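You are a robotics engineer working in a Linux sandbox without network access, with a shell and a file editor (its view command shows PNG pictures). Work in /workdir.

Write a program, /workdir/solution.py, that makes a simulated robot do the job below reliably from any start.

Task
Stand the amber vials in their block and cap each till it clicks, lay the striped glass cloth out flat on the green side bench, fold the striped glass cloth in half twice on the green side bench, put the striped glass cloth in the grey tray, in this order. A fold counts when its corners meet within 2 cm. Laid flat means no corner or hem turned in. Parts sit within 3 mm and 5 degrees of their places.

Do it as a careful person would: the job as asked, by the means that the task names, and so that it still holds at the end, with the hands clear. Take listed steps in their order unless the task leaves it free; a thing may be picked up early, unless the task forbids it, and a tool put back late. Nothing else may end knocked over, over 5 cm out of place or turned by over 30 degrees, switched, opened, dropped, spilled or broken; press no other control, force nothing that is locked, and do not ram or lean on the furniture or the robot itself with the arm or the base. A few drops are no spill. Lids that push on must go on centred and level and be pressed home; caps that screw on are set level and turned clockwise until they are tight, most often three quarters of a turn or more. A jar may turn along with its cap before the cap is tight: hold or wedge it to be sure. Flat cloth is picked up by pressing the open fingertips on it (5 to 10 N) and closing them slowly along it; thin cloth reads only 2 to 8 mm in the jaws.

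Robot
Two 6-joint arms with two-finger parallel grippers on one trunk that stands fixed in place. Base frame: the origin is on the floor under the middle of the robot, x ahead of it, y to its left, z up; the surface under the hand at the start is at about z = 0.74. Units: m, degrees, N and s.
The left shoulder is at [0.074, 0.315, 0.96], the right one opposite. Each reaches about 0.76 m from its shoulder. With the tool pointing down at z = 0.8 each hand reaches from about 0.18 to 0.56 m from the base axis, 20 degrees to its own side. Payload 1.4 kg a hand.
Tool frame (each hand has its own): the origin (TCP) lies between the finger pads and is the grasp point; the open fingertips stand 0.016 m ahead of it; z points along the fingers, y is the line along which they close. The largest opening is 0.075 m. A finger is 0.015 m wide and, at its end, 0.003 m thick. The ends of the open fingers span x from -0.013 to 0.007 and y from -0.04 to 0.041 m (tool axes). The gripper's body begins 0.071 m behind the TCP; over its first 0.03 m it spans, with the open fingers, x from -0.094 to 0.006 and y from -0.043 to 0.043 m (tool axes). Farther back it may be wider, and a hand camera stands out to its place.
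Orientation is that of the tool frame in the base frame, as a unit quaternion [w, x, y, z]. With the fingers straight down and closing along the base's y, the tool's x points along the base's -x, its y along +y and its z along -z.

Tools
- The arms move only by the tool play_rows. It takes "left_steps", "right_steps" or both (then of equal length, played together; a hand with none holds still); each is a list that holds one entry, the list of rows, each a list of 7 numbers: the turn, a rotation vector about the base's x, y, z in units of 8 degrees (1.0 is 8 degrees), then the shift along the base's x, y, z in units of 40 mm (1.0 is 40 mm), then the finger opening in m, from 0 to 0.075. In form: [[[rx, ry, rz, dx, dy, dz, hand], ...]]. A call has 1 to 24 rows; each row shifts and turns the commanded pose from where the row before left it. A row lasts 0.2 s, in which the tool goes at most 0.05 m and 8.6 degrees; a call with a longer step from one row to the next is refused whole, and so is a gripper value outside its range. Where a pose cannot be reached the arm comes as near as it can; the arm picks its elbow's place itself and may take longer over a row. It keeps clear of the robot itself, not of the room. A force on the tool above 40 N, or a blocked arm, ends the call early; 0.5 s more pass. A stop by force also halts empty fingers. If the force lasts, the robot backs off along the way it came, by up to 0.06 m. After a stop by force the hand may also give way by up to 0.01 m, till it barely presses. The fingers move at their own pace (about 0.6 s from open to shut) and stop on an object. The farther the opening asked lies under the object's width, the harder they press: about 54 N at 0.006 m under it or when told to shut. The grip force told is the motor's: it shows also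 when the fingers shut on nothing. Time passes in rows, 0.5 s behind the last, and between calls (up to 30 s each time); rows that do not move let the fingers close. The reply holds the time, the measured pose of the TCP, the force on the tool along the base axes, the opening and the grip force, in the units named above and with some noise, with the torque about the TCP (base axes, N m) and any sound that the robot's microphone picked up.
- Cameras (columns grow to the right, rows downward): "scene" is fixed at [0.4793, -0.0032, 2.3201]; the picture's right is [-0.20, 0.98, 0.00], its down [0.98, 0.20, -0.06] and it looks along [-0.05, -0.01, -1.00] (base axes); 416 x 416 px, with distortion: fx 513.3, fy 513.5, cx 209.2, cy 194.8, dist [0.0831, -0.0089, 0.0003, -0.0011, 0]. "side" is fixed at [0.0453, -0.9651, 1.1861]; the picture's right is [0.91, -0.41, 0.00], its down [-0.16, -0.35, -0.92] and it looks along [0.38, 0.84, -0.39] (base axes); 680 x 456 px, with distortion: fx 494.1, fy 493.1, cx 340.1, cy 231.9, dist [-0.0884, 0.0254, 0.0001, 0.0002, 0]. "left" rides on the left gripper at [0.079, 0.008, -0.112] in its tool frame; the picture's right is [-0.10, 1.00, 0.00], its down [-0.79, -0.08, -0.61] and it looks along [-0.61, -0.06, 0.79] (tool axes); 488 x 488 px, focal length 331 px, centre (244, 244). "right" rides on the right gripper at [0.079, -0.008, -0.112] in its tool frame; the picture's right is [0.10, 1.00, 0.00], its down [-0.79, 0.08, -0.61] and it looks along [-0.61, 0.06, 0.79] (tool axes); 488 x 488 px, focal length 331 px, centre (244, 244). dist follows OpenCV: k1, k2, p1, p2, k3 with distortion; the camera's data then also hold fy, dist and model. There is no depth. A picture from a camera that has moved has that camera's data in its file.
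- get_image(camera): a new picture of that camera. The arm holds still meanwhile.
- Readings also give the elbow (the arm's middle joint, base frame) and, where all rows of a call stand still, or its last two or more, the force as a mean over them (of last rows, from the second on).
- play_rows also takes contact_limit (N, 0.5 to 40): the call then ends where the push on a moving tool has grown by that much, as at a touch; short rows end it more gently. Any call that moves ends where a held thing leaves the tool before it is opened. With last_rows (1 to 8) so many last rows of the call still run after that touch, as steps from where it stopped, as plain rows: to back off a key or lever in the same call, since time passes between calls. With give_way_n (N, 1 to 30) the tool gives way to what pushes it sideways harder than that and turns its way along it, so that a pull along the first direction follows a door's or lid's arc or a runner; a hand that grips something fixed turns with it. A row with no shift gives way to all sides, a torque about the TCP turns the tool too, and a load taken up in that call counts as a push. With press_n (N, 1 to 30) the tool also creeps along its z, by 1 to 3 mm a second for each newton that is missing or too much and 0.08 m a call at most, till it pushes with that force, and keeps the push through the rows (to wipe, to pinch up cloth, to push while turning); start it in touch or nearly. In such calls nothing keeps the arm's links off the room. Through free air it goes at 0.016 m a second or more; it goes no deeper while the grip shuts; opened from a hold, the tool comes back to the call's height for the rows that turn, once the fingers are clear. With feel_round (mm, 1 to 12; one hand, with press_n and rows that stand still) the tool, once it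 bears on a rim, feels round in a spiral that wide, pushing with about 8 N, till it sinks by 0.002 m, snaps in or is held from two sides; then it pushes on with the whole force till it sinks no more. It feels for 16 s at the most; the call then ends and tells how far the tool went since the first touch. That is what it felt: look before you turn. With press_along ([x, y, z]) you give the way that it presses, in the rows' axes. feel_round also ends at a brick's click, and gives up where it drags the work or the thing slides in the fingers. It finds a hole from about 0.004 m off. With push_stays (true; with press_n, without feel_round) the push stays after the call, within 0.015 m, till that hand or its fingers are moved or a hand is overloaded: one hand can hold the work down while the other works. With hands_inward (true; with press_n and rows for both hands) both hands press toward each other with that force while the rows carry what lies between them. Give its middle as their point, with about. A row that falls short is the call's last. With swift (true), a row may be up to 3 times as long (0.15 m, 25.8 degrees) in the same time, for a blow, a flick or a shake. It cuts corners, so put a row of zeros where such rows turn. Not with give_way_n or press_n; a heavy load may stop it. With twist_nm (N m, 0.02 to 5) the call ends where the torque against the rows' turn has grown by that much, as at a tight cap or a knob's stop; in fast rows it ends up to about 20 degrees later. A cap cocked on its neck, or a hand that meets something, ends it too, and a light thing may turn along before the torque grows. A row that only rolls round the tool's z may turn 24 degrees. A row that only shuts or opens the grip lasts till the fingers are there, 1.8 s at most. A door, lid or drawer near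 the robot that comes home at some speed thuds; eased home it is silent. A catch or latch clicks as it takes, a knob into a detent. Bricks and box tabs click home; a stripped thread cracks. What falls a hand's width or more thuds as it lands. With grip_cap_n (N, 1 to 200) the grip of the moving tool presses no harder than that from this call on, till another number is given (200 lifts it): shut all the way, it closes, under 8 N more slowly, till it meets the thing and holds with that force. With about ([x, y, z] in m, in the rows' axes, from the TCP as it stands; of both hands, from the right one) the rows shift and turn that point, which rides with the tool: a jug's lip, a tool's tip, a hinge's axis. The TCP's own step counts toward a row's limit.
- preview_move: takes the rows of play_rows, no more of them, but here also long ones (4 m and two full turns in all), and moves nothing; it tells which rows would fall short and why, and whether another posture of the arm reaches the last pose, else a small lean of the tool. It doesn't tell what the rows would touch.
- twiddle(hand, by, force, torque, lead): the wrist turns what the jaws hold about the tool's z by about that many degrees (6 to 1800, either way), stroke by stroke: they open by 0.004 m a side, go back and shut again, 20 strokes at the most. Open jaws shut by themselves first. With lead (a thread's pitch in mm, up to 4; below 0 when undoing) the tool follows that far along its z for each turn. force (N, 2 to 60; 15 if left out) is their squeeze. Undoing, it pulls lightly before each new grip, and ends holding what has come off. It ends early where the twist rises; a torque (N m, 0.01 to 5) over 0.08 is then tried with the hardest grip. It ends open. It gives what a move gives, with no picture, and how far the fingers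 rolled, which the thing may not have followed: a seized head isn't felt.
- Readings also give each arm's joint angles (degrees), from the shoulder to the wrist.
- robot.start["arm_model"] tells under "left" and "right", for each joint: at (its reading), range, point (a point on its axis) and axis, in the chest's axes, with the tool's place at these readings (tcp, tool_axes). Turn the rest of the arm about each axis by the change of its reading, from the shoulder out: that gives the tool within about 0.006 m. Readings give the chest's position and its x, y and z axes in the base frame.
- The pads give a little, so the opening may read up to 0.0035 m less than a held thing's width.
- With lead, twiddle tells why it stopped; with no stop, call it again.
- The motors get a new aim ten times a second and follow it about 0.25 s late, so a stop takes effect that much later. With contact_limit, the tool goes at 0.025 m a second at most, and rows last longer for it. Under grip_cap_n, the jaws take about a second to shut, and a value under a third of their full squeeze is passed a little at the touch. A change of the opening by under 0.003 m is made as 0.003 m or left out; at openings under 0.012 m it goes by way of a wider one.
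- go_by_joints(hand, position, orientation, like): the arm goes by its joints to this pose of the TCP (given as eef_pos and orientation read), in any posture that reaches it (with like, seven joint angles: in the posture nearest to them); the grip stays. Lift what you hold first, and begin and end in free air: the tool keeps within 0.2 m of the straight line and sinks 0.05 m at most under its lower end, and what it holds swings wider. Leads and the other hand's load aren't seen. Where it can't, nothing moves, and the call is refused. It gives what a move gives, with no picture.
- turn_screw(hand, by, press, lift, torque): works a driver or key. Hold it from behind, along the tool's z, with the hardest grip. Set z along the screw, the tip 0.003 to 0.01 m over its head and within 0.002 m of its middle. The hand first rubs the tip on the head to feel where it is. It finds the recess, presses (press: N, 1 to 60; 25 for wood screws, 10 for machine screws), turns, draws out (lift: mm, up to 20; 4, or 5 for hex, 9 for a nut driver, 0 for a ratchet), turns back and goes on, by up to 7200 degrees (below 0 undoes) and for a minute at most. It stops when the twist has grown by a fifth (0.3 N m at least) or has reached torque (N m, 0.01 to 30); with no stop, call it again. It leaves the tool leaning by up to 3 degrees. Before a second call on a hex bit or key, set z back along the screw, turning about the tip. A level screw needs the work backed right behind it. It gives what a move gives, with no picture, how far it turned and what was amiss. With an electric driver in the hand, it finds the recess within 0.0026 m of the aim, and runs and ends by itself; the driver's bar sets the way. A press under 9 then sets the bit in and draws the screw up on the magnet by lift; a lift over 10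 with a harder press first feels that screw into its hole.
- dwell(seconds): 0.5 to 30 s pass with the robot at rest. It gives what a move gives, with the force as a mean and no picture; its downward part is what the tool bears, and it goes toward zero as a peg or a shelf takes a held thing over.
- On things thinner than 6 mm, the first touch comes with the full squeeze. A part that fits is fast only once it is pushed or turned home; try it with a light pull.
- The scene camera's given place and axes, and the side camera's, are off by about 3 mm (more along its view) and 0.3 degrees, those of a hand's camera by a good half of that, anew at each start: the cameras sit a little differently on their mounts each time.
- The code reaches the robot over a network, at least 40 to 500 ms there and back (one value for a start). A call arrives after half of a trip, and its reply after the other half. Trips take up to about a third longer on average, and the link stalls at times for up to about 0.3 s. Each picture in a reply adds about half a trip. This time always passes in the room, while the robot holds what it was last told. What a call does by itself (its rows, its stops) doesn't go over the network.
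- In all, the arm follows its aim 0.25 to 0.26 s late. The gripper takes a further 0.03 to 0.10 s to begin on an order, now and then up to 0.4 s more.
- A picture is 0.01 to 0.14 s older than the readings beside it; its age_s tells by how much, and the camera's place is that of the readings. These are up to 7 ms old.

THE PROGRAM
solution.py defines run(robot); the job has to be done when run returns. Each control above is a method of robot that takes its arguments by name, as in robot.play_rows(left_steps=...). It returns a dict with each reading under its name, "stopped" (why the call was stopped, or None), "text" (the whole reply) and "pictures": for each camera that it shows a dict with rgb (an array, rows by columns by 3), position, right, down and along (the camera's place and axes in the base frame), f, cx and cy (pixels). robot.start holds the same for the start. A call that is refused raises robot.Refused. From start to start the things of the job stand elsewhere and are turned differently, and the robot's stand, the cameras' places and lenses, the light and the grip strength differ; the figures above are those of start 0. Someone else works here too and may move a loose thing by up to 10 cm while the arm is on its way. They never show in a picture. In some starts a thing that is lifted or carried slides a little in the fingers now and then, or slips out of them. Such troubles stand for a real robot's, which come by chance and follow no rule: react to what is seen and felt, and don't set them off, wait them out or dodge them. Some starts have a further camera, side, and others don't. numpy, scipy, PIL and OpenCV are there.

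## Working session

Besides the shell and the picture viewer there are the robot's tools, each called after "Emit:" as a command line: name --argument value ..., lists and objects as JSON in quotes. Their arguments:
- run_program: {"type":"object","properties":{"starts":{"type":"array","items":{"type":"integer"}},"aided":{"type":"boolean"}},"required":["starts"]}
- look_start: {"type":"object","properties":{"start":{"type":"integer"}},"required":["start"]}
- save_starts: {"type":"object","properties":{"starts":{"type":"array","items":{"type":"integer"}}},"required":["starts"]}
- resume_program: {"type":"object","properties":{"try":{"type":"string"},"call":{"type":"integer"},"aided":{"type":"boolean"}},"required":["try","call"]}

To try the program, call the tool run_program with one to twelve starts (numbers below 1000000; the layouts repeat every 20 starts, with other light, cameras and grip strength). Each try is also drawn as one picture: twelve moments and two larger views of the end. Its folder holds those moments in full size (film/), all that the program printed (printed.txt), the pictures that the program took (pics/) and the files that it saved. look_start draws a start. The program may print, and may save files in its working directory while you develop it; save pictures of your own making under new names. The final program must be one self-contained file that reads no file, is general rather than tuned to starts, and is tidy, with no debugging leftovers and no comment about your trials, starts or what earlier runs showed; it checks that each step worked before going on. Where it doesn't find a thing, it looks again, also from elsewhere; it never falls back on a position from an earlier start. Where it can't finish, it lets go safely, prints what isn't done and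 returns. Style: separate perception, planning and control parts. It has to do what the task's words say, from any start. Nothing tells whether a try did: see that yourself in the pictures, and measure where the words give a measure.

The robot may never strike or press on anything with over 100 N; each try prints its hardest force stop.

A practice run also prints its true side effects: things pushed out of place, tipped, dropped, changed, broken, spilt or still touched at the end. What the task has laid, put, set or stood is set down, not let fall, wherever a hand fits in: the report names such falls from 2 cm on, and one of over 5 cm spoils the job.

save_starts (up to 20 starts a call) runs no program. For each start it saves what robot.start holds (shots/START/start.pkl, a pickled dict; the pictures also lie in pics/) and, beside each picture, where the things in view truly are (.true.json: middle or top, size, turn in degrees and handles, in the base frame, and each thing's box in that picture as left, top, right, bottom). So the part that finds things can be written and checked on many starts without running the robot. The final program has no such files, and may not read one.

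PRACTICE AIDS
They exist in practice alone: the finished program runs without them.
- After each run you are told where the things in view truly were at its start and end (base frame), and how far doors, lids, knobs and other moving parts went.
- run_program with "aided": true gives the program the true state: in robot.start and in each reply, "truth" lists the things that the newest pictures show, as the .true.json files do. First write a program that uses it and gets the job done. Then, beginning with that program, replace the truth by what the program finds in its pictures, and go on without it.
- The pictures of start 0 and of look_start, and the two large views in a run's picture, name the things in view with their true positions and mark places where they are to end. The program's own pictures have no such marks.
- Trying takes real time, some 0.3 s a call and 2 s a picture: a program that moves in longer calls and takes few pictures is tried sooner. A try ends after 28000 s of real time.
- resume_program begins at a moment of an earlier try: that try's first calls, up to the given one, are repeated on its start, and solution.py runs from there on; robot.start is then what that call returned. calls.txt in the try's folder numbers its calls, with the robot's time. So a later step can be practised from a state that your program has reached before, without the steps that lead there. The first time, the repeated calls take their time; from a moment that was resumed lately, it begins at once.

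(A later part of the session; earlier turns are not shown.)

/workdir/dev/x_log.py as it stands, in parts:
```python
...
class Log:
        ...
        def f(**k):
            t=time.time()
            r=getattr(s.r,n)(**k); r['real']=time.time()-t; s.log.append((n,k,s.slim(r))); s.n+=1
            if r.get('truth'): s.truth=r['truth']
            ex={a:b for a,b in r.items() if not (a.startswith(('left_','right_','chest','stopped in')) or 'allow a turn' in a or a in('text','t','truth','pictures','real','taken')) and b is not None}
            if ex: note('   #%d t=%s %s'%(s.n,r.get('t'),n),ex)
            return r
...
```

```bash
cd /workdir; cat src/b_ucloth.py; cat dev/x_log.py dev/e29.py dev/e28.py
```

```text
# =====================================================================================================
# Perception: the cloth
# =====================================================================================================

CLOTH_LENGTH, CLOTH_WIDTH, STRIPE_WIDTH, STRIPE_PITCH = 0.474, 0.336, 0.009, 0.056
VIAL_TOP = BLOCK_TOP + 0.04


def heap_posts(views, survey):
    """The crumpled cloth as posts: the largest patch where no picture shows the bare bench or a landmark."""
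    near, y = survey.bench.pose[0], survey.block.pose[1]
    plan = Plan((near + 0.01, y - 0.7), (near + BENCH_DEPTH - 0.01, y + 0.1), 0.008)
    levels = np.array([greenness(view, plan.pixels(view, BENCH_Z + 0.004)) for view in views])
    mask = np.any(levels < 0.4, axis=0) & ~np.any(levels > 0.6, axis=0)
    mask &= ~survey.block.covers(plan.xy, BLOCK_SIZE, 0.015) & ~survey.tray.covers(plan.xy, TRAY_SIZE, 0.02)
    depth = ndimage.distance_transform_edt(largest(ndimage.binary_opening(mask, iterations=2))) * plan.cell
    return [(*plan.xy[i, j], 0.004, BENCH_Z + min(1.2 * depth[i, j], 0.07)) for i, j in np.argwhere(depth > 0)
            if depth[i, j] < 0.02 or i % 2 == j % 2 == 0]


def shows_cloth(view, in_tray):
    """Per pixel, 1 on the cloth and 0 on the green bench and on dark things; the tray differs by its cool colour."""
    levels = [1 - view.green / view.bench_green, view.light - view.bench_light + 1.7]
    return np.clip(np.min(levels + [(view.red + view.amber + 0.05) / 0.1] * in_tray, axis=0), 0, 1)


def prism(points, top):
    return np.array([at_height(point, z) for point in points for z in (BENCH_Z, top)])


def hide_vials(view, block):
    for centre in block.placed(hole_centres()):
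        view.hide(prism(circle(CAP.radius, 8)[0] + centre, VIAL_TOP), 2)


class ClothMap:
    """The cloth seen from above, pieced together from pictures."""

    def __init__(self, views, survey, in_tray=False):
        near, block, tray = survey.bench.pose[0], survey.block, survey.tray
        self.survey, self.in_tray = survey, in_tray
        plan = self.plan = Plan((near + 0.002, max(survey.ends[0], -0.8)), (near + BENCH_DEPTH - 0.01, min(survey.ends[1], 0.8)), 0.002)
        z, weights, layers = BENCH_Z + (0.008 if in_tray else 0.002), [], []
        for view in map(copy.copy, views):
            view.clear = view.clear.copy()
            hide_vials(view, block)
            view.hide(prism(block.placed(rectangle(BLOCK_SIZE, 0, 1.0, 0)[0]), BLOCK_TOP), 2)
            if not in_tray:
                view.hide(prism(tray.placed(rectangle(TRAY_SIZE, 0, 1.0, 0.008)[0]), TRAY_TOP), 2)
            inside = cv2.distanceTransform(np.pad(view.clear, 1).astype(np.uint8), cv2.DIST_L2, 3)[1:-1, 1:-1]
            images = np.dstack([inside, shows_cloth(view, in_tray), view.red]).astype(np.float32)
            seen = cv2.remap(images, plan.pixels(view, z).astype(np.float32), None, cv2.INTER_LINEAR)
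            height, spread = view.position[2] - z, np.sum((plan.xy - view.position[:2]) ** 2, axis=-1)
            weights.append(np.clip(seen[..., 0] / 15 - 0.07, 0, 1) ** 2 * height ** 6 / (height ** 2 + spread) ** 5)
            layers.append(np.moveaxis(seen[..., 1:], -1, 0))
        weights, layers = np.array(weights), np.array(layers)
        self.known = weights.max(axis=0) > 0
        self.cover, self.red = np.sum(weights[:, None] * layers, axis=0) / np.maximum(weights.sum(axis=0), 1e-12)
        solid = ndimage.binary_dilation(ndimage.binary_erosion(self.cover > 0.5, iterations=3), iterations=10)
        labels, count = ndimage.label(ndimage.binary_opening(solid & (self.cover > 0.5)))
        striped = np.bincount(labels[self.red > 0.25], minlength=count + 2)[1:]
        self.mask = ndimage.binary_fill_holes(labels == striped.argmax() + 1) & (striped.max() > 60)
        self.cells = np.pad(plan.xy[self.mask], ((0, 0), (0, 1)), constant_values=BENCH_Z)
        self.area = len(self.cells) * plan.cell ** 2 / (CLOTH_LENGTH * CLOTH_WIDTH)
        rims = cv2.findContours(self.mask.astype(np.uint8), cv2.RETR_EXTERNAL, cv2.CHAIN_APPROX_NONE)[0]
        self.outline = np.array([plan.point(index[::-1]) for rim in rims for index in rim[:, 0]]).reshape(-1, 3)

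    def at(self, layer, points):
        return ndimage.map_coordinates(layer.astype(np.float32), self.plan.index(points).T, order=1)

    def found(self):
        return self.area > 0.03

    def unseen_rim(self):
        """The points of the outline beyond which the pictures show nothing."""
        rim, survey = self.outline, self.survey
        beside = survey.tray.covers(rim, TRAY_SIZE, 0.02) & (not self.in_tray) | survey.block.covers(rim, BLOCK_SIZE, 0.025)
        return rim[(self.at(ndimage.binary_dilation(~self.known, iterations=2), rim) > 0.5) & ~beside]

    def inward(self, point, radius=0.05):
        """The direction from a point of the outline into the cloth."""
        return unit(self.cells[np.linalg.norm(self.cells - point, axis=1) < radius].mean(axis=0) - point)

    @cached_property
    def tips(self):
        """The places where the outline turns sharply outward or touches its hull."""
        rim = self.outline
        back, on = (unit_rows(np.roll(rim, shift, axis=0) - rim) for shift in (11, -11))
        hollow = self.at(self.mask, rim + 0.008 * unit_rows(back + on)) < 0.5
        sharpness = np.sum(back * on, axis=1) - 2 * hollow + np.linspace(0, 1e-6, len(rim))
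        numbers = list(np.nonzero((sharpness > -0.7) & (sharpness == ndimage.maximum_filter1d(sharpness, 25, mode="wrap")))[0])
        for point in cv2.approxPolyDP(cv2.convexHull(rim[:, :2].astype(np.float32)), 0.008, True)[:, 0]:
            distances = np.linalg.norm(rim[:, :2] - point, axis=1)
            numbers += [distances.argmin()] * bool(distances[numbers].min(initial=1.0) > 0.03)
        return [Tip(self, number) for number in numbers]

    @cached_property
    def stripes(self):
        """The points that lie on stripes, and the stripes' bearings there."""
        slope = np.gradient(ndimage.gaussian_filter(np.clip(self.red, 0, 0.6), 1.0))
        doubled = ndimage.gaussian_filter((slope[0] + 1j * slope[1]) ** 2, 2.5)
        on = self.mask & (self.red > 0.25)
        return self.cells[on[self.mask]], np.degrees(np.angle(-doubled[on])) / 2

    def shows_hem(self, start, end, inward):
        """How much of the strip along this line has only stripes that run along it, as beside a long edge on top."""
        (points, bearings), length = self.stripes, norm(end - start)
        share, depth = (points - start) @ (end - start) / length ** 2, (points - start) @ inward
        parallel, strip = np.abs(wrap(2 * (bearings - bearing(end - start)))) < 50, (depth > -0.015) & (depth < 0.08)
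        one_stripe = STRIPE_WIDTH * 0.14 * length / self.plan.cell ** 2
        good, bad = (np.histogram(share[strip & which], 6, (0.08, 0.92))[0] / one_stripe for which in (parallel, ~parallel))
        return np.mean((good > 0.45) & (bad < np.maximum(0.35, 0.6 * good))) - 0.5 * bad.mean()

    def span(self, point, way, reach=0.35):
        """How far back and how far on the line through a point of the cloth stays on it."""
        steps = np.arange(-reach, reach, 0.0005)
        cover = np.where(ndimage.binary_erosion(self.mask, iterations=2), 1, self.cover)
        return steps[np.nonzero(largest(self.at(cover, point + steps[:, None] * way) > 0.5) | (np.abs(steps) < 0.0004))[0][[0, -1]]]


class Tip:
    """A place where the outline sticks out, and how well it matches a corner of the cloth that lies open."""

    def __init__(self, seen, number):
        rim = np.roll(seen.outline, -number, axis=0)
        self.point, self.inward, self.match = rim[0], seen.inward(rim[0]), 0.0
        self.long = self.short = self.red_hem = None
        legs = [part[:np.argmax(far > 0.055)][4:] for part in (rim, rim[::-1]) for far in [np.linalg.norm(part - rim[0], axis=1)]]
        if min(map(len, legs)) < 8:
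            return
        middles = [leg.mean(axis=0) for leg in legs]
        ways = [unit(np.linalg.svd(leg - middle)[2][0]) for leg, middle in zip(legs, middles)]
        ways = [way * np.sign(way @ (middle - rim[0])) for way, middle in zip(ways, middles)]
        skew = abs(np.degrees(np.arcsin(np.clip(ways[0] @ ways[1], -1, 1))))
        if skew > 35 or unit(ways[0] + ways[1]) @ self.inward < 0.5:
            return
        vertex = middles[0] + ways[0] * np.linalg.lstsq(np.column_stack([ways[0], -ways[1]]), middles[1] - middles[0], rcond=None)[0][0]
        crooked = max(np.std(np.cross(leg, way)[:, 2]) for leg, way in zip(legs, ways))
        u, v = (grid.reshape(-1, 1) for grid in np.meshgrid(np.arange(0.006, 0.056, 0.004), np.arange(0.002, 0.072, 0.002)))
        fits = []
        for long, red_hem, shift in np.ndindex(2, 2, 3):
            first = (STRIPE_PITCH - STRIPE_WIDTH / 2, STRIPE_WIDTH / 2)[red_hem] + 0.003 * (shift - 1)
            stripes = np.exp(-(((v[:, 0] - first + STRIPE_PITCH / 2) % STRIPE_PITCH - STRIPE_PITCH / 2) / 0.005) ** 2) * (red_hem | (v[:, 0] > 0.02))
            red = np.clip(seen.at(seen.red, vertex + u * ways[long] + v * ways[1 - long]), 0.1, 0.5)
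            fits.append((np.corrcoef(stripes, red + 1e-9 * u[:, 0])[0, 1], long, red_hem))
        likeness, long, red_hem = max(fits)
        self.long, self.short, self.red_hem = ways[long], ways[1 - long], bool(red_hem)
        self.match = likeness - max(skew - 10, 0) / 100 - 100 * max(crooked - 0.0012, 0) - 25 * max(norm(vertex - rim[0]) - 0.005, 0)
        if self.is_corner():
            self.inward = unit(self.long + self.short)

    def is_corner(self):
        return self.match > 0.55


class Quad:
    """The cloth's outline as four corners: near left, near right, far right and far left."""

    def __init__(self, seen):
        self.seen, rim = seen, seen.outline
        points, bearings = seen.stripes
        turn = np.degrees(np.angle(np.exp(4j * np.radians(bearings)).sum())) / 4
        self.ahead, self.left = direction(turn), direction(turn + 90)
        self.stripes_across = np.mean(np.abs(wrap(2 * (bearings - turn))) > 90) > 0.5
        numbers = [int(np.argmax(rim @ direction(turn + angle))) for angle in (135, 225, 315, 45)]
        self.corners = rim[numbers]
        self.centre = self.corners.mean(axis=0)
        self.sides = np.linalg.norm(np.roll(self.corners, -1, axis=0) - self.corners, axis=1)
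        self.size = np.ptp(rim @ self.ahead), np.ptp(rim @ self.left)
        self.matches = np.array([max((tip.match for tip in seen.tips if norm(tip.point - corner) < 0.015), default=0.0)
                                 for corner in self.corners])
        chords = self.corners[:, :2].astype(np.float32)
        offsets = np.array([-cv2.pointPolygonTest(chords, (float(x), float(y)), True) for x, y, _ in rim])
        self.bulge, self.dent = offsets.max(), -offsets.min()

    def end(self, side):
        """The middle of the left (1) or right (-1) end, and the way inward from there."""
        near, far = self.corners[[0, 3] if side > 0 else [1, 2]]
        inward = unit(np.cross(near - far, UP)) * -side
        points = (near + far) / 2 + 0.03 * inward + np.linspace(-0.02, 0.02, 5)[:, None] * unit(near - far)
        return points[2] + np.median([self.seen.span(point, inward)[0] for point in points]) * inward, inward

    def hem_middle(self, side):
        """As end, for the open cloth. The middle is found by the stripe that runs beside it, away from the red hem."""
        seen, (point, inward) = self.seen, self.end(side)
        to_red_hem = np.sign((seen.stripes[0].mean(axis=0) - self.centre) @ self.ahead) * self.ahead
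        line = point + np.arange(-0.028, 0.02, 0.0005)[:, None] * to_red_hem
        red = np.mean([seen.at(seen.red, line + depth * inward) for depth in (0.014, 0.02, 0.026)], axis=0)
        return line[ndimage.gaussian_filter1d(red, 5).argmax()] + STRIPE_WIDTH / 2 * to_red_hem, inward

    def true_corner(self, number):
        """Where this corner ought to lie, and the ways out to it along the long and along the short hem."""
        across, along, opposite = self.corners[[3 - number, number ^ 1, number ^ 2]]
        long, short = unit(across - opposite), unit(along - opposite)
        ideal, outward = across + along - opposite, unit(long + short)
        inside = ideal - 0.08 * outward
        rim = inside + self.seen.span(inside, outward)[1] * outward
        return rim + np.clip((ideal - rim) @ outward, 0.005, 0.035) * outward, long, short

    def is_open(self):
        """Whether most of the cloth lies open, its long side from left to right."""
        return self.seen.area > 0.88 and self.stripes_across

    def is_flat(self, least_match):
        short = np.abs(self.sides - np.tile((CLOTH_LENGTH, CLOTH_WIDTH), 2)) / np.tile((0.025, 0.02), 2)
        return self.seen.area > 0.94 and short.max() < 1 and self.matches.min() > least_match and self.bulge < 0.015 and self.dent < 0.02

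    def is_folded(self, times):
        """Whether the outline is roughly that of the cloth folded in half so many times."""
        excess = np.array(self.size) - (CLOTH_WIDTH / 2, CLOTH_LENGTH / times)
        return bool(self.stripes_across and -0.04 < excess.min() and excess.max() < 0.06 and self.seen.area > 0.4 / times)

    def mismatch(self, times):
        """How far the outline is from that of a fold whose corners meet; up to 1 they do."""
        seen, centre = self.seen, self.centre
        (right, left), (near, far) = seen.span(centre, self.left), seen.span(centre, self.ahead)
        depths = np.array([np.ptp(seen.span(centre + along * self.left, self.ahead)) for along in np.linspace(right + 0.02, left - 0.02, 5)])
        ends = np.array([seen.span(centre + along * self.ahead, self.left) for along in np.linspace(near + 0.02, far - 0.02, 3)])
        depth, length, least_match = ((0.166, 0.477, 0.8), (0.174, 0.237, 0.6))[times - 1]
        note("  measures", np.round(depths * 1e3), np.round(np.ptp(ends, axis=1) * 1e3), np.round((ends[2] - ends[0]) * 1e3), np.round(np.array(self.size) * 1e3), np.round(self.matches, 2), round(self.bulge * 1e3))
        return max(np.abs(depths - depth).max() / 0.008, np.abs(np.ptp(ends, axis=1) - length).max() / 0.008,
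                   np.abs(ends[2] - ends[0]).max() / (0.007 * times), (np.array(self.size) - (depth, length)).max() / 0.01,
                   (1 - self.matches[2:].min()) / (1 - least_match), self.bulge / 0.015)


import pickle, time, json
np.set_printoptions(precision=4, suppress=True, linewidth=160)
_LOG=open('note.txt','w')
def note(*a):
    print(*a,file=_LOG); _LOG.flush()
class Log:
    def __init__(s,robot):
        s.r=robot; s.Refused=robot.Refused; s.start=robot.start; s.log=[('start',{},s.slim(robot.start))]; s.n=0; s.truth=robot.start.get('truth'); s.t0=time.time()
    def slim(s,r):
        r=dict(r); r['pictures']={c:{k:v for k,v in p.items() if k!='rgb'} for c,p in r.get('pictures',{}).items()}; return r
    def __getattr__(s,n):
        def f(**k):
            t=time.time()
            r=getattr(s.r,n)(**k); r['real']=time.time()-t; s.log.append((n,k,s.slim(r))); s.n+=1
            if r.get('truth'): s.truth=r['truth']
            ex={a:b for a,b in r.items() if not (a.startswith(('left_','right_','chest','stopped in')) or 'allow a turn' in a or a in('text','t','truth','pictures','real','taken')) and b is not None}
            if ex: note('   #%d t=%s %s'%(s.n,r.get('t'),n),ex)
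            return r
        return f
    def save(s):
        pickle.dump(s.log,open('log.pkl','wb')); note('real time',time.time()-s.t0)
    def thing(s,name): return [t for t in s.truth if name in t['name']]
_DBG=[]; _R=[]
def dbg(view,things,name,mark=None):
    im=view.rgb[:,:,::-1].copy(); im[view.clear==0]=im[view.clear==0]*0.7+(40,0,0); k=2
    im=cv2.resize(im,None,fx=k,fy=k,interpolation=cv2.INTER_CUBIC); px=[]
    for K,f,a in things: px+=list(view.project(f+K.outline(view.position-f-0.5*K.height*a,a)[0]))
    if mark is not None: px+=list(view.project(mark.outline(view)[1]))
    for q in px: cv2.circle(im,tuple(int(round(v)) for v in np.clip((q+0.5)*k-0.5,-99,1999)),1,(0,255,255),-1)
    cv2.imwrite('d%03d_%s.png'%(_R[0].n,name),im[60:620,200:760])
def truth_near(p):
    t=[t for t in (_R[0].truth or []) if 'centre' in t]
    if not t: return ''
    t=sorted(t,key=lambda t:norm(np.array(t['centre'])-p))[:2]
    return [(a['name'][:7],np.round((np.array(a['centre'])-p)*1e3).astype(int).tolist()[:2],a.get('foot_top_z'),a.get('tilt')) for a in t if norm((np.array(a['centre'])-p)[:2])<0.02]
def run(robot):
    R=Log(robot); _R.append(R)
    try: go(R)
    except Exception:
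        import traceback; note(traceback.format_exc()); print(traceback.format_exc()[-300:])
    finally: R.save()
def cloth_truth():
    c=_R[0].thing('cloth') if _R[0].truth else []
    return (np.array(c[0]['own_corners']),c[0]) if c else (None,None)
def tell(tag):
    C,c=cloth_truth()
    if C is None: return note('T',tag,'#',_R[0].n)
    d=lambda i,j:int(norm(C[i]-C[j])*1e3)
    note('T',tag,'#',_R[0].n,'t',_R[0].log[-1][2].get('t'),str(np.round(C*1e3).astype(int).tolist()).replace(' ',''),c['lies_open'],'top',c['top_z'],'d01,32,03,12,02,13',d(0,1),d(3,2),d(0,3),d(1,2),d(0,2),d(1,3))
def truth(tag,cam='side'):
    R=_R[0]
    if not R.truth: return
    if cam is None: R.get_image(camera='scene'); return tell(tag)
    for k in {cam,'side'}:
        if k in R.start['pictures']: cv2.imwrite('s%03d_%s_%s.png'%(R.n,tag.split()[0],k),R.get_image(camera=k)['pictures'][k]['rgb'][:,:,::-1])
    if 'side' not in R.start['pictures']: R.get_image(camera='scene')
    tell(tag)
_LAST={}
def mosaic(views,plan,z=.742):
    ws=[];ims=[]
    for v in views:
        px=plan.pixels(v,z).astype(np.float32); ins=cv2.remap(cv2.distanceTransform(np.pad(v.clear,1).astype(np.uint8),cv2.DIST_L2,3)[1:-1,1:-1],px,None,cv2.INTER_LINEAR)
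        h=v.position[2]-z; sp=np.sum((plan.xy-v.position[:2])**2,-1); ws.append((np.clip(ins/15-.07,0,1)**2*h**6/(h*h+sp)**5)**4+1e-20); ims.append(cv2.remap(v.rgb[:,:,::-1].copy(),px,None,cv2.INTER_CUBIC))
    ws=np.array(ws); return ((ws[...,None]*np.array(ims)).sum(0)/ws.sum(0)[...,None]).astype(np.uint8)
def show(m,tag,views):
    c=(m.outline.max(0)+m.outline.min(0))/2 if len(m.outline) else vec(.45,0,0); plan=Plan(c[:2]-(.25,.325),c[:2]+(.25,.325),.001); im=mosaic(views,plan)[:500,:650].copy()
    f=lambda p:tuple(np.clip(plan.index(p)[::-1],-99,1999).astype(int).tolist()); C,c=cloth_truth()
    for k,p in enumerate([] if C is None else C): cv2.circle(im,f(p),9,(0,255,255) if k in(1,2) else (255,0,255),1)
    cv2.putText(im,'%d:%d %.2f'%(START,_R[0].n,m.area),(4,24),0,.8,(0,255,255),2)
    _LAST.update(im=im,f=f,name='m%04d.jpg'%_R[0].n); cv2.imwrite(_LAST['name'],im); tell(tag)
    S=m.survey; _LOOKS.append(dict(n=_R[0].n,ns=[v.n for v in views],C=C,tray=S.tray.pose.copy(),block=S.block.pose.copy(),open=c and c['lies_open'])); pickle.dump(_LOOKS,open('looks.pkl','wb'))
_LOOKS=[]
_picture=Arms.picture
def _numbered(s,*a,**k):
    v=_picture(s,*a,**k); v.n=_R[0].n; return v
Arms.picture=_numbered
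def mark_places(places):
    for h,p in places.items(): cv2.line(_LAST['im'],*[_LAST['f'](p[:3]+k*.025*direction(p[3]+90)) for k in (1,-1)],(255,80,0),2)
    cv2.imwrite(_LAST['name'],_LAST['im'])
def tell_quad(q,edges=()):
    note('Q %.2f'%q.seen.area,np.round(q.sides*1e3),np.round(q.matches,2),'%.0f %.0f'%(q.bulge*1e3,q.dent*1e3),'flat' if q.is_flat() else '')
def vary(*a): pass
import os
START=int(os.getcwd().split('start')[-1].split('_')[0]) if 'start' in os.getcwd() else 0
def closed(*a): pass

def closeup(C,hand,point,tag):
    pose=gaze(C.models[hand],point,.25,-C.models[hand].radial(point),0,120)
    if pose is None: return
    C.tips.go({hand:pose}); v=C.arms.picture(hand); plan=Plan(point[:2]-.11,point[:2]+.11,.0005); im=mosaic([v],plan)[:436,:436].copy(); T,c=cloth_truth()
    for k,p in enumerate([] if T is None else T): cv2.circle(im,tuple(np.clip(plan.index(p)[::-1],-99,1999).astype(int).tolist()),14,(0,255,255) if k in(1,2) else (255,0,255),1)
    cv2.drawMarker(im,(220,220),(255,80,0),0,10); cv2.putText(im,'%d:%d %s'%(START,_R[0].n,tag),(4,24),0,.8,(0,255,255),2); cv2.imwrite('c%04d.jpg'%_R[0].n,im); tell('close-'+tag)
import traceback
RNG=np.random.default_rng(START)
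class Late(Exception): pass
def now(): return [l[2]['t'] for l in _R[0].log if l[2].get('t') is not None][-1]
LIMIT=[1700]
KEYS=dict(fold_across=dict(apex=[.10,.13],bias=[.014]),stow={},iron=dict(iron=[6,10,16]),iron_fold=dict(iron=[4,8],inside=[.012,.02],slant=[0,.3]),fold_lengthwise={})
NAMES=dict(fold_lengthwise='FOLD 1',fold_across='FOLD 2',stow='STOW',iron='TWEAK',iron_fold='AGAIN')
def vary(tag,g):
    if tag in KEYS:
        OPT.update({k:float(RNG.choice(v)) for k,v in KEYS[tag].items()}); note(NAMES[tag],{k:OPT[k] for k in KEYS[tag]},g if g is not None else '')
        blocks=[['hem','short'],['diag'],['long']]; OPT['order']=sum([blocks[i] for i in RNG.permutation(3)],[])
        if tag!='iron': return
    if now()>LIMIT[0]: raise Late()
    if tag!='iron': note('V',tag,dict(side=int(g.side),merit=round(float(g.merit),1),m=[round(float(t.match),2) for t in g.tips.values()]))
def tell_quad(q): note('Q %.2f'%q.seen.area,np.round(q.sides*1e3),np.round(q.matches,2),'%.0f %.0f'%(q.bulge*1e3,q.dent*1e3),'flat' if q.is_flat(.8) else '')
_done=SpreadPlan.is_done
SpreadPlan.is_done=lambda s,q:(_done(s,q) and q.is_flat(.8)) or (s.open_looks>8 and q.is_open())
def go(R):
    W=Workplace(R); W.calibrate()
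    C=ClothWork(W); C.block.home=W.survey.block.pose; C.TIME_ALLOWED=1e5; OPT['slack']=4.0; LIMIT[0]=now()+760; cycle=START; crashes=0
    try:
        while now()<LIMIT[0]-260:
            cycle+=1; note('CYCLE',cycle-START,now())
            try: C.attempt(C.work_through)
            except Late: raise
            except Exception:
                note('CRASH',traceback.format_exc()); crashes+=1
                if crashes>3: break
                C.let_go()
            note('DONE',[int(v) for v in C.done.values()])
    except Late: pass
import traceback
RNG=np.random.default_rng(START)
class Late(Exception): pass
def now(): return [l[2]['t'] for l in _R[0].log if l[2].get('t') is not None][-1]
LIMIT=[1700]
KEYS=dict(fold_across=dict(lean=[40,55],apex=[.13,.17]),stow=dict(over=[.07,.095]),tweak=dict(tweak=[.016,.022,.03,.04]),fold_lengthwise={})
NAMES=dict(fold_lengthwise='FOLD 1',fold_across='FOLD 2',stow='STOW',tweak='TWEAK')
def vary(tag,g):
    if tag in KEYS:
        OPT.update({k:float(RNG.choice(v)) for k,v in KEYS[tag].items()}); note(NAMES[tag],{k:OPT[k] for k in KEYS[tag]},g if g is not None else ''); return
    if now()>LIMIT[0]: raise Late()
    note('V',tag,dict(side=int(g.side),merit=round(float(g.merit),1),m=[round(float(t.match),2) for t in g.tips.values()]))
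def tell_quad(q): note('Q %.2f'%q.seen.area,np.round(q.sides*1e3),np.round(q.matches,2),'%.0f %.0f'%(q.bulge*1e3,q.dent*1e3),'flat' if q.is_flat(.8) else '')
_done=SpreadPlan.is_done
SpreadPlan.is_done=lambda s,q:_done(s,q) or (s.open_looks>9 and q.is_open())
def go(R):
    W=Workplace(R); W.calibrate(); V=VialWork(W); V.run(); note('VIALS',V.filled,V.unclicked,now())
    C=ClothWork(W); C.TIME_ALLOWED=1e5; OPT['slack']=3.0; LIMIT[0]=now()+1100; cycle=START; crashes=0
    try:
        while now()<LIMIT[0]-120:
            cycle+=1; note('CYCLE',cycle-START,now())
            try: C.attempt(C.work_through)
            except Late: raise
            except Exception:
                note('CRASH',traceback.format_exc()); crashes+=1
                if crashes>3: break
                C.let_go()
            note('DONE',[int(v) for v in C.done.values()])
    except Late: pass
    for m in (C.tray,C.block): C.attempt(C.put_back,m)
    C.tips.park(*HANDS); truth('end')
```

```bash
cd /workdir; cat dev/t_set.py dev/cs.py; python3 dev/t_set.py 029 | cut -c1-220 | head -120; ls runs | tail -14
```

```text
import re,sys,glob,numpy as np
def C(l): return np.array(eval(re.search(r'\[\[.*\]\]',l).group(0)),float)
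for run in sys.argv[1:]:
  for d in sorted(glob.glob('/workdir/runs/%s_start*'%run)):
    L=open(d+'/note.txt',errors='ignore').read().split('\n'); out=[]; c=None
    for l in L:
        if l.startswith('FOLD 1'): break
        if l.startswith('T look') and '[[' in l: c=C(l)
        elif l.startswith('Q ') and c is not None:
            if float(l.split()[1])>.85:
                nz=np.cross(c[3]-c[0],c[1]-c[0])[2]
                out.append(('+' if nz>0 else '-')+','.join(str(int(z-741)) for z in c[:,2]))
        elif l.startswith('V ') and out: out.append(l.split()[1][0]+{1:'<',-1:'>',0:''}[eval(l.split(' ',2)[2])['side']]+(''.join(str(k) for k in np.argsort(c[:,0]*eval(l.split(' ',2)[2])['side'])[:2]) if l.split()[1][0]=='e' else ''))
        elif l.startswith('TWEAK'): out.append('TW')
    print(d[-3:],' '.join(out)[:260])
# cs.py RUN cols scale start:first:last ... close-ups
import sys,glob,cv2,numpy as np
run,cols,k=sys.argv[1],int(sys.argv[2]),float(sys.argv[3]); ims=[]
for a in sys.argv[4:]:
    s,i,j=a.split(':'); fs=[f for f in sorted(glob.glob('/workdir/runs/%s_start%s/c[01]*.jpg'%(run,s))) if int(i)<=int(f[-8:-4])<=int(j)]
    ims+=[cv2.resize(cv2.imread(f),None,fx=k,fy=k,interpolation=cv2.INTER_AREA) for f in fs]
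ims+=[np.zeros_like(ims[0])]*(-len(ims)%cols)
cv2.imwrite('/workdir/dev/m0.png',np.vstack([np.hstack(ims[i:i+cols]) for i in range(0,len(ims),cols)]))
348 -6,7,0,0 TW -6,7,0,0 e<21 -4,13,0,0 TW -3,14,1,0 TW -3,14,0,0 e<21 -3,2,12,0 TW -3,2,10,0 TW -3,2,11,0 e<12 -4,6,13,0
350 +0,0,0,0 TW +0,0,0,0 TW +0,-40,0,0 e<12 e>30 e>30 +0,5,8,0 TW +7,6,8,0 TW p e>20
356 +0,0,0,8 e<21 p e>31 +2,0,11,4 TW +11,0,10,4
358 +11,2,5,0 e<12 +11,0,-10,0 TW +11,0,-3,0 TW +11,0,0,0 e<12 +11,2,0,5 TW +11,2,0,0 TW +11,2,0,0 e>30 +0,1,0,1
368 +0,0,4,22 TW +0,2,2,21 TW +0,3,1,19 e>12 +0,0,0,24 TW +0,0,0,24 TW +0,0,0,20 e>12 +0,0,8,20 e<30 e>12 +4,0,4,20 TW +4,0,6,21 TW
370 -4,4,5,0 e<12 -4,10,6,0 TW -4,9,7,0 TW -4,10,15,0 e>30 -1,10,10,0 e<12 -3,9,6,0 TW -3,10,6,0 TW -4,9,22,0 e>30 -0,10,13,0
376 +0,15,7,7 TW +0,15,6,7 TW +0,15,6,7 e>03 +0,15,6,7 e<21 +2,17,6,4 e>30 +3,16,3,12 TW +1,16,7,7 TW p e>20 +0,17,6,9 TW
378 +5,0,0,9 e<12 +3,3,8,1 TW +3,4,7,0 TW +3,4,9,2 e>30 +0,2,6,0 e<12 +0,2,5,0 TW +0,3,5,0 TW +0,3,6,0 e>30 +0,2,6,0
388 +0,0,0,20 e>21 p e>13 +0,0,9,20 e<03 +0,0,6,16 TW +0,0,9,-44 e>12 +1,0,8,17 TW +1,0,29,16 TW e>12 +1,20,4,16 TW +0,9,14,16 TW e<30
390 +0,4,8,0 TW +0,5,6,0 TW +0,4,6,0 e<12 p e>20 +0,0,7,3 TW +0,0,6,4 TW +0,-19,7,4 e<12 e>30 e>30 +0,0,7,0
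396 +17,6,0,0 e<12 +6,1,9,23 TW +6,0,9,23 e>30 +13,0,7,9 e<21 +9,0,9,9 TW +9,0,7,10 TW +9,0,10,10 e>30 +6,0,7,9 TW +4,0,7,9
398 +19,0,0,0 e<21 p e>13 -0,13,0,0 TW -0,14,14,0 e<03 -1,11,20,0 TW -1,11,21,0 TW -1,11,18,0 e<03 -6,11,24,0 TW -7,11,24,0 TW
028_start336
028_start338
029_start348
029_start350
029_start356
029_start358
029_start368
029_start370
029_start376
029_start378
029_start388
029_start390
029_start396
029_start398
```

```bash
cd /workdir; python3 - <<'E'
import glob,cv2,numpy as np
ims=[]
for s in ('376','368','388','358','398','396','370','378','348'):
    fs=sorted(glob.glob('runs/029_start%s/c[01]*.jpg'%s)); print(s,[f[-8:-4] for f in fs])
E
ls runs/029_start376 | head -80; ls runs/029_start376/pics | head; grep -n "close-before\|TWEAK" runs/029_start376/note.txt | cut -c1-200
```

```text
376 ['0103', '0112', '0120', '0130', '0140', '0151', '0161', '0173', '0181', '0190', '0287', '0296', '0305', '0313', '0321', '0338', '0346', '0354', '0362', '0371']
368 ['0145', '0155', '0163', '0171', '0179', '0194', '0203', '0205', '0207', '0217', '0261', '0269', '0277', '0285', '0293', '0310', '0312', '0320', '0322', '0330', '0429', '0440', '0448', '0456', '0464', '0481', '0491', '0500', '0502', '0510']
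388 ['0235', '0244', '0253', '0262', '0272', '0318', '0326', '0334', '0342', '0350', '0369', '0371', '0380', '0382', '0390', '0432', '0441', '0449', '0458', '0467', '0484', '0492', '0494', '0504', '0514']
358 ['0191', '0201', '0211', '0219', '0227', '0238', '0247', '0255', '0263', '0271', '0311', '0321', '0329', '0337', '0345', '0356', '0364', '0372', '0380', '0388']
398 ['0297', '0305', '0313', '0321', '0329', '0367', '0377', '0385', '0393', '0403', '0414', '0422', '0430', '0439', '0450', '0490', '0499', '0507', '0515', '0523']
396 ['0187', '0195', '0203', '0211', '0219', '0285', '0294', '0302', '0310', '0318', '0329', '0337', '0345', '0354', '0362', '0407', '0415', '0424', '0434', '0442']
370 ['0224', '0232', '0240', '0248', '0256', '0267', '0275', '0283', '0292', '0301', '0374', '0382', '0392', '0402', '0410', '0421', '0430', '0439', '0448', '0458']
378 ['0182', '0191', '0199', '0207', '0216', '0227', '0236', '0244', '0253', '0261', '0330', '0339', '0347', '0355', '0363', '0374', '0382', '0384', '0392', '0400']
348 ['0135', '0143', '0152', '0161', '0169', '0211', '0221', '0231', '0241', '0249', '0260', '0268', '0278', '0288', '0296', '0338', '0348', '0356', '0364', '0373', '0388', '0396', '0406', '0416', '0426']
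c0103.jpg
c0112.jpg
c0120.jpg
c0130.jpg
c0140.jpg
c0151.jpg
c0161.jpg
c0173.jpg
c0181.jpg
c0190.jpg
c0287.jpg
c0296.jpg
c0305.jpg
c0313.jpg
c0321.jpg
c0338.jpg
c0346.jpg
c0354.jpg
c0362.jpg
c0371.jpg
calls.txt
film
film.png
log.pkl
looks.pkl
m0048.jpg
m0072.jpg
m0100.jpg
m0148.jpg
m0202.jpg
m0229.jpg
m0256.jpg
m0284.jpg
m0335.jpg
m0385.jpg
m0411.jpg
m0440.jpg
note.txt
pics
printed.txt
solution.py
000_left.json
000_left.png
000_right.json
000_right.png
000_scene.json
000_scene.png
000_side.json
000_side.png
002_left.json
002_left.png
21:TWEAK {'iron': 10.0} 2
22:T close-before # 103 t None [[521,-234,741],[290,-204,756],[286,260,748],[617,222,748]] 0.89 top 0.769 d01,32,03,12,02,13 233 333 466 464 547 537
37:TWEAK {'iron': 16.0} 2
38:T close-before # 151 t None [[651,-282,741],[374,-269,756],[315,185,747],[647,187,748]] 0.92 top 0.761 d01,32,03,12,02,13 277 332 469 457 575 531
185:TWEAK {'iron': 10.0} 1
188:T close-before # 287 t None [[626,-219,744],[319,-206,757],[354,251,744],[620,252,753]] 0.9 top 0.772 d01,32,03,12,02,13 307 266 471 458 543 548
243:TWEAK {'iron': 10.0} 1
246:T close-before # 338 t None [[561,-306,742],[252,-259,757],[300,202,748],[625,161,748]] 0.98 top 0.757 d01,32,03,12,02,13 312 327 471 463 571 561
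362:TWEAK {'iron': 6.0} 1
```

```bash
cd /workdir; python3 dev/cs.py 029 4 1.0 376:190:190 376:287:287 376:338:338 376:371:371 368:145:145 368:261:261 368:429:429 368:510:510 388:235:235 388:318:318 388:432:432 398:490:490
```

```text
(no output)
```

View /workdir/dev/m0.png

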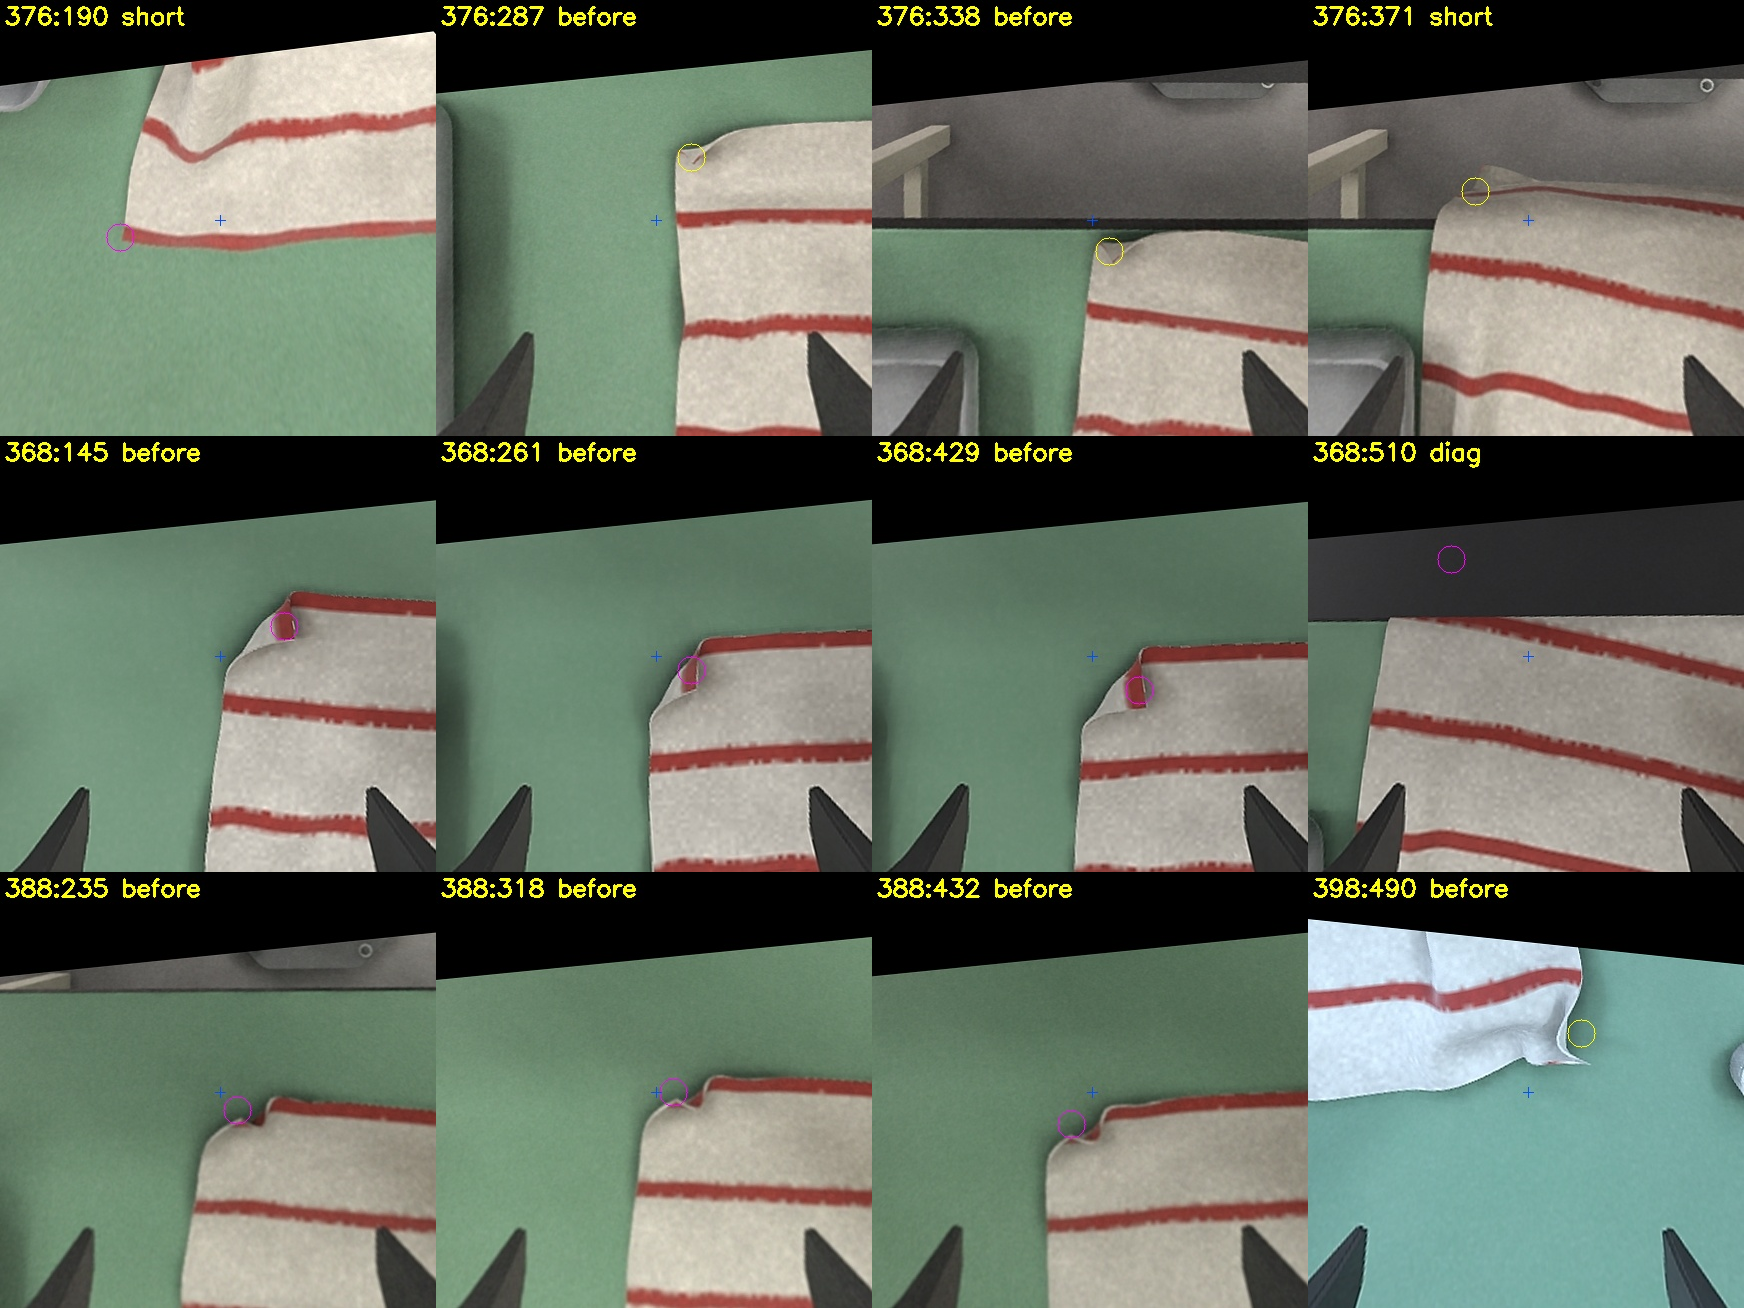

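```bash
cd /workdir; cat dev/t_ear.py; python3 dev/t_ear.py 027 028 | cut -c1-250 | head -90
```

```text
import re,sys,glob,numpy as np
def C(l): return np.array(eval(re.search(r'\[\[.*\]\]',l).group(0)),float)
def inset(c):
    d=lambda i,j:np.linalg.norm((c[i]-c[j])[:2]); s={0:1,1:0,2:3,3:2}; l={0:3,3:0,1:2,2:1}; g={0:2,2:0,1:3,3:1}
    return np.array([min(581-d(i,g[i]),1.4*(332-d(i,s[i]))+8,1.4*(472-d(i,l[i]))+8) for i in range(4)])
for run in sys.argv[1:]:
  for d in sorted(glob.glob('/workdir/runs/%s_start*'%run)):
    L=open(d+'/note.txt',errors='ignore').read().split('\n'); S=[]; act=None
    for i,l in enumerate(L):
        if l.startswith('T look') and '[[' in l: S.append(dict(c=C(l),n=l.split()[3],a=0,act='',op='',bad=''))
        elif S and l.startswith('Q '): S[-1]['a']=float(l.split()[1])
        elif S and l.startswith('V '): v=eval(l.split(' ',2)[2]); S[-1]['act']=l.split()[1][0]+{1:'<',-1:'>',0:''}[v['side']]
        elif S and l.startswith('  lifted'): S[-1]['op']=[round(float(x)*1e3,1) for x in re.findall(r'0\.\d+',l)]
        elif S and l.startswith('TROUBLE'): S[-1]['bad']='!'
    out=[]
    for a,b in zip(S,S[1:]):
        if a['a']>.9 and b['a']>.9 and a['act'].startswith('e') and not a['bad']:
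            ia,ib=inset(a['c']),inset(b['c']); x=a['c'][:,0]; held=(x<np.median(x))==(a['act']=='e<')
            for k in range(4):
                if max(ia[k],ib[k])>22: out.append('#%s c%d %s %d>%d'%(a['n'],k,'HELD%.1f'%a['op'][int(a['c'][k,1]<a['c'][:,1].mean())] if held[k] else 'free'+a['act'][1],ia[k],ib[k]))
    if out: print(d[-12:],'; '.join(out))
027_start305 #338 c1 free< 14>23; #338 c3 HELD1.7 24>19
028_start320 #467 c2 free> 25>12; #513 c2 HELD2.4 23>8; #541 c3 free< 9>51; #606 c3 HELD2.0 55>55; #634 c3 free< 55>37
028_start321 #727 c0 free< 7>38; #727 c1 HELD2.1 14>34; #727 c2 HELD2.3 7>34; #727 c3 free< 51>37; #803 c1 HELD2.4 31>30; #803 c3 free< 34>40; #849 c1 HELD2.1 18>23; #849 c3 free< 36>46; #877 c1 free> 23>17; #877 c3 HELD1.9 46>35
028_start322 #447 c3 free< 20>29; #491 c3 free< 25>23; #537 c3 free< 20>52; #582 c3 free< 51>51
028_start324 #444 c3 free< 22>63; #507 c3 HELD1.8 37>57
028_start326 #715 c1 free< 25>18
028_start328 #507 c3 free< 32>24; #552 c3 free< 29>24; #971 c3 free< 24>21; #1016 c3 free< 28>22
028_start329 #499 c3 free> 19>22; #743 c1 free> 21>32; #770 c1 HELD1.9 32>51
028_start330 #400 c3 free< 49>18; #806 c1 free< 39>16; #913 c3 HELD7.8 18>35
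028_start333 #414 c0 free< 36>13; #414 c1 HELD2.2 18>27; #414 c3 free< 44>13; #441 c1 HELD1.6 27>21; #467 c1 HELD1.9 21>25; #493 c1 HELD2.2 25>29; #519 c1 free> 29>19; #519 c2 free> 16>56; #547 c1 free> 19>24; #547 c2 free> 56>18; #547 c3 HELD1.9 13>
028_start334 #415 c1 free> 24>20; #415 c3 HELD1.9 26>9; #461 c1 free> 28>24; #505 c1 free> 31>21; #549 c1 free> 24>31
028_start336 #368 c3 free< 21>51; #410 c3 free< 45>49; #453 c3 free< 45>46; #495 c3 free< 40>43; #537 c3 free< 43>47
028_start338 #405 c3 HELD1.4 24>16; #433 c3 free< 16>32; #478 c3 free< 38>48; #520 c3 free< 41>41; #564 c3 free< 54>46
```

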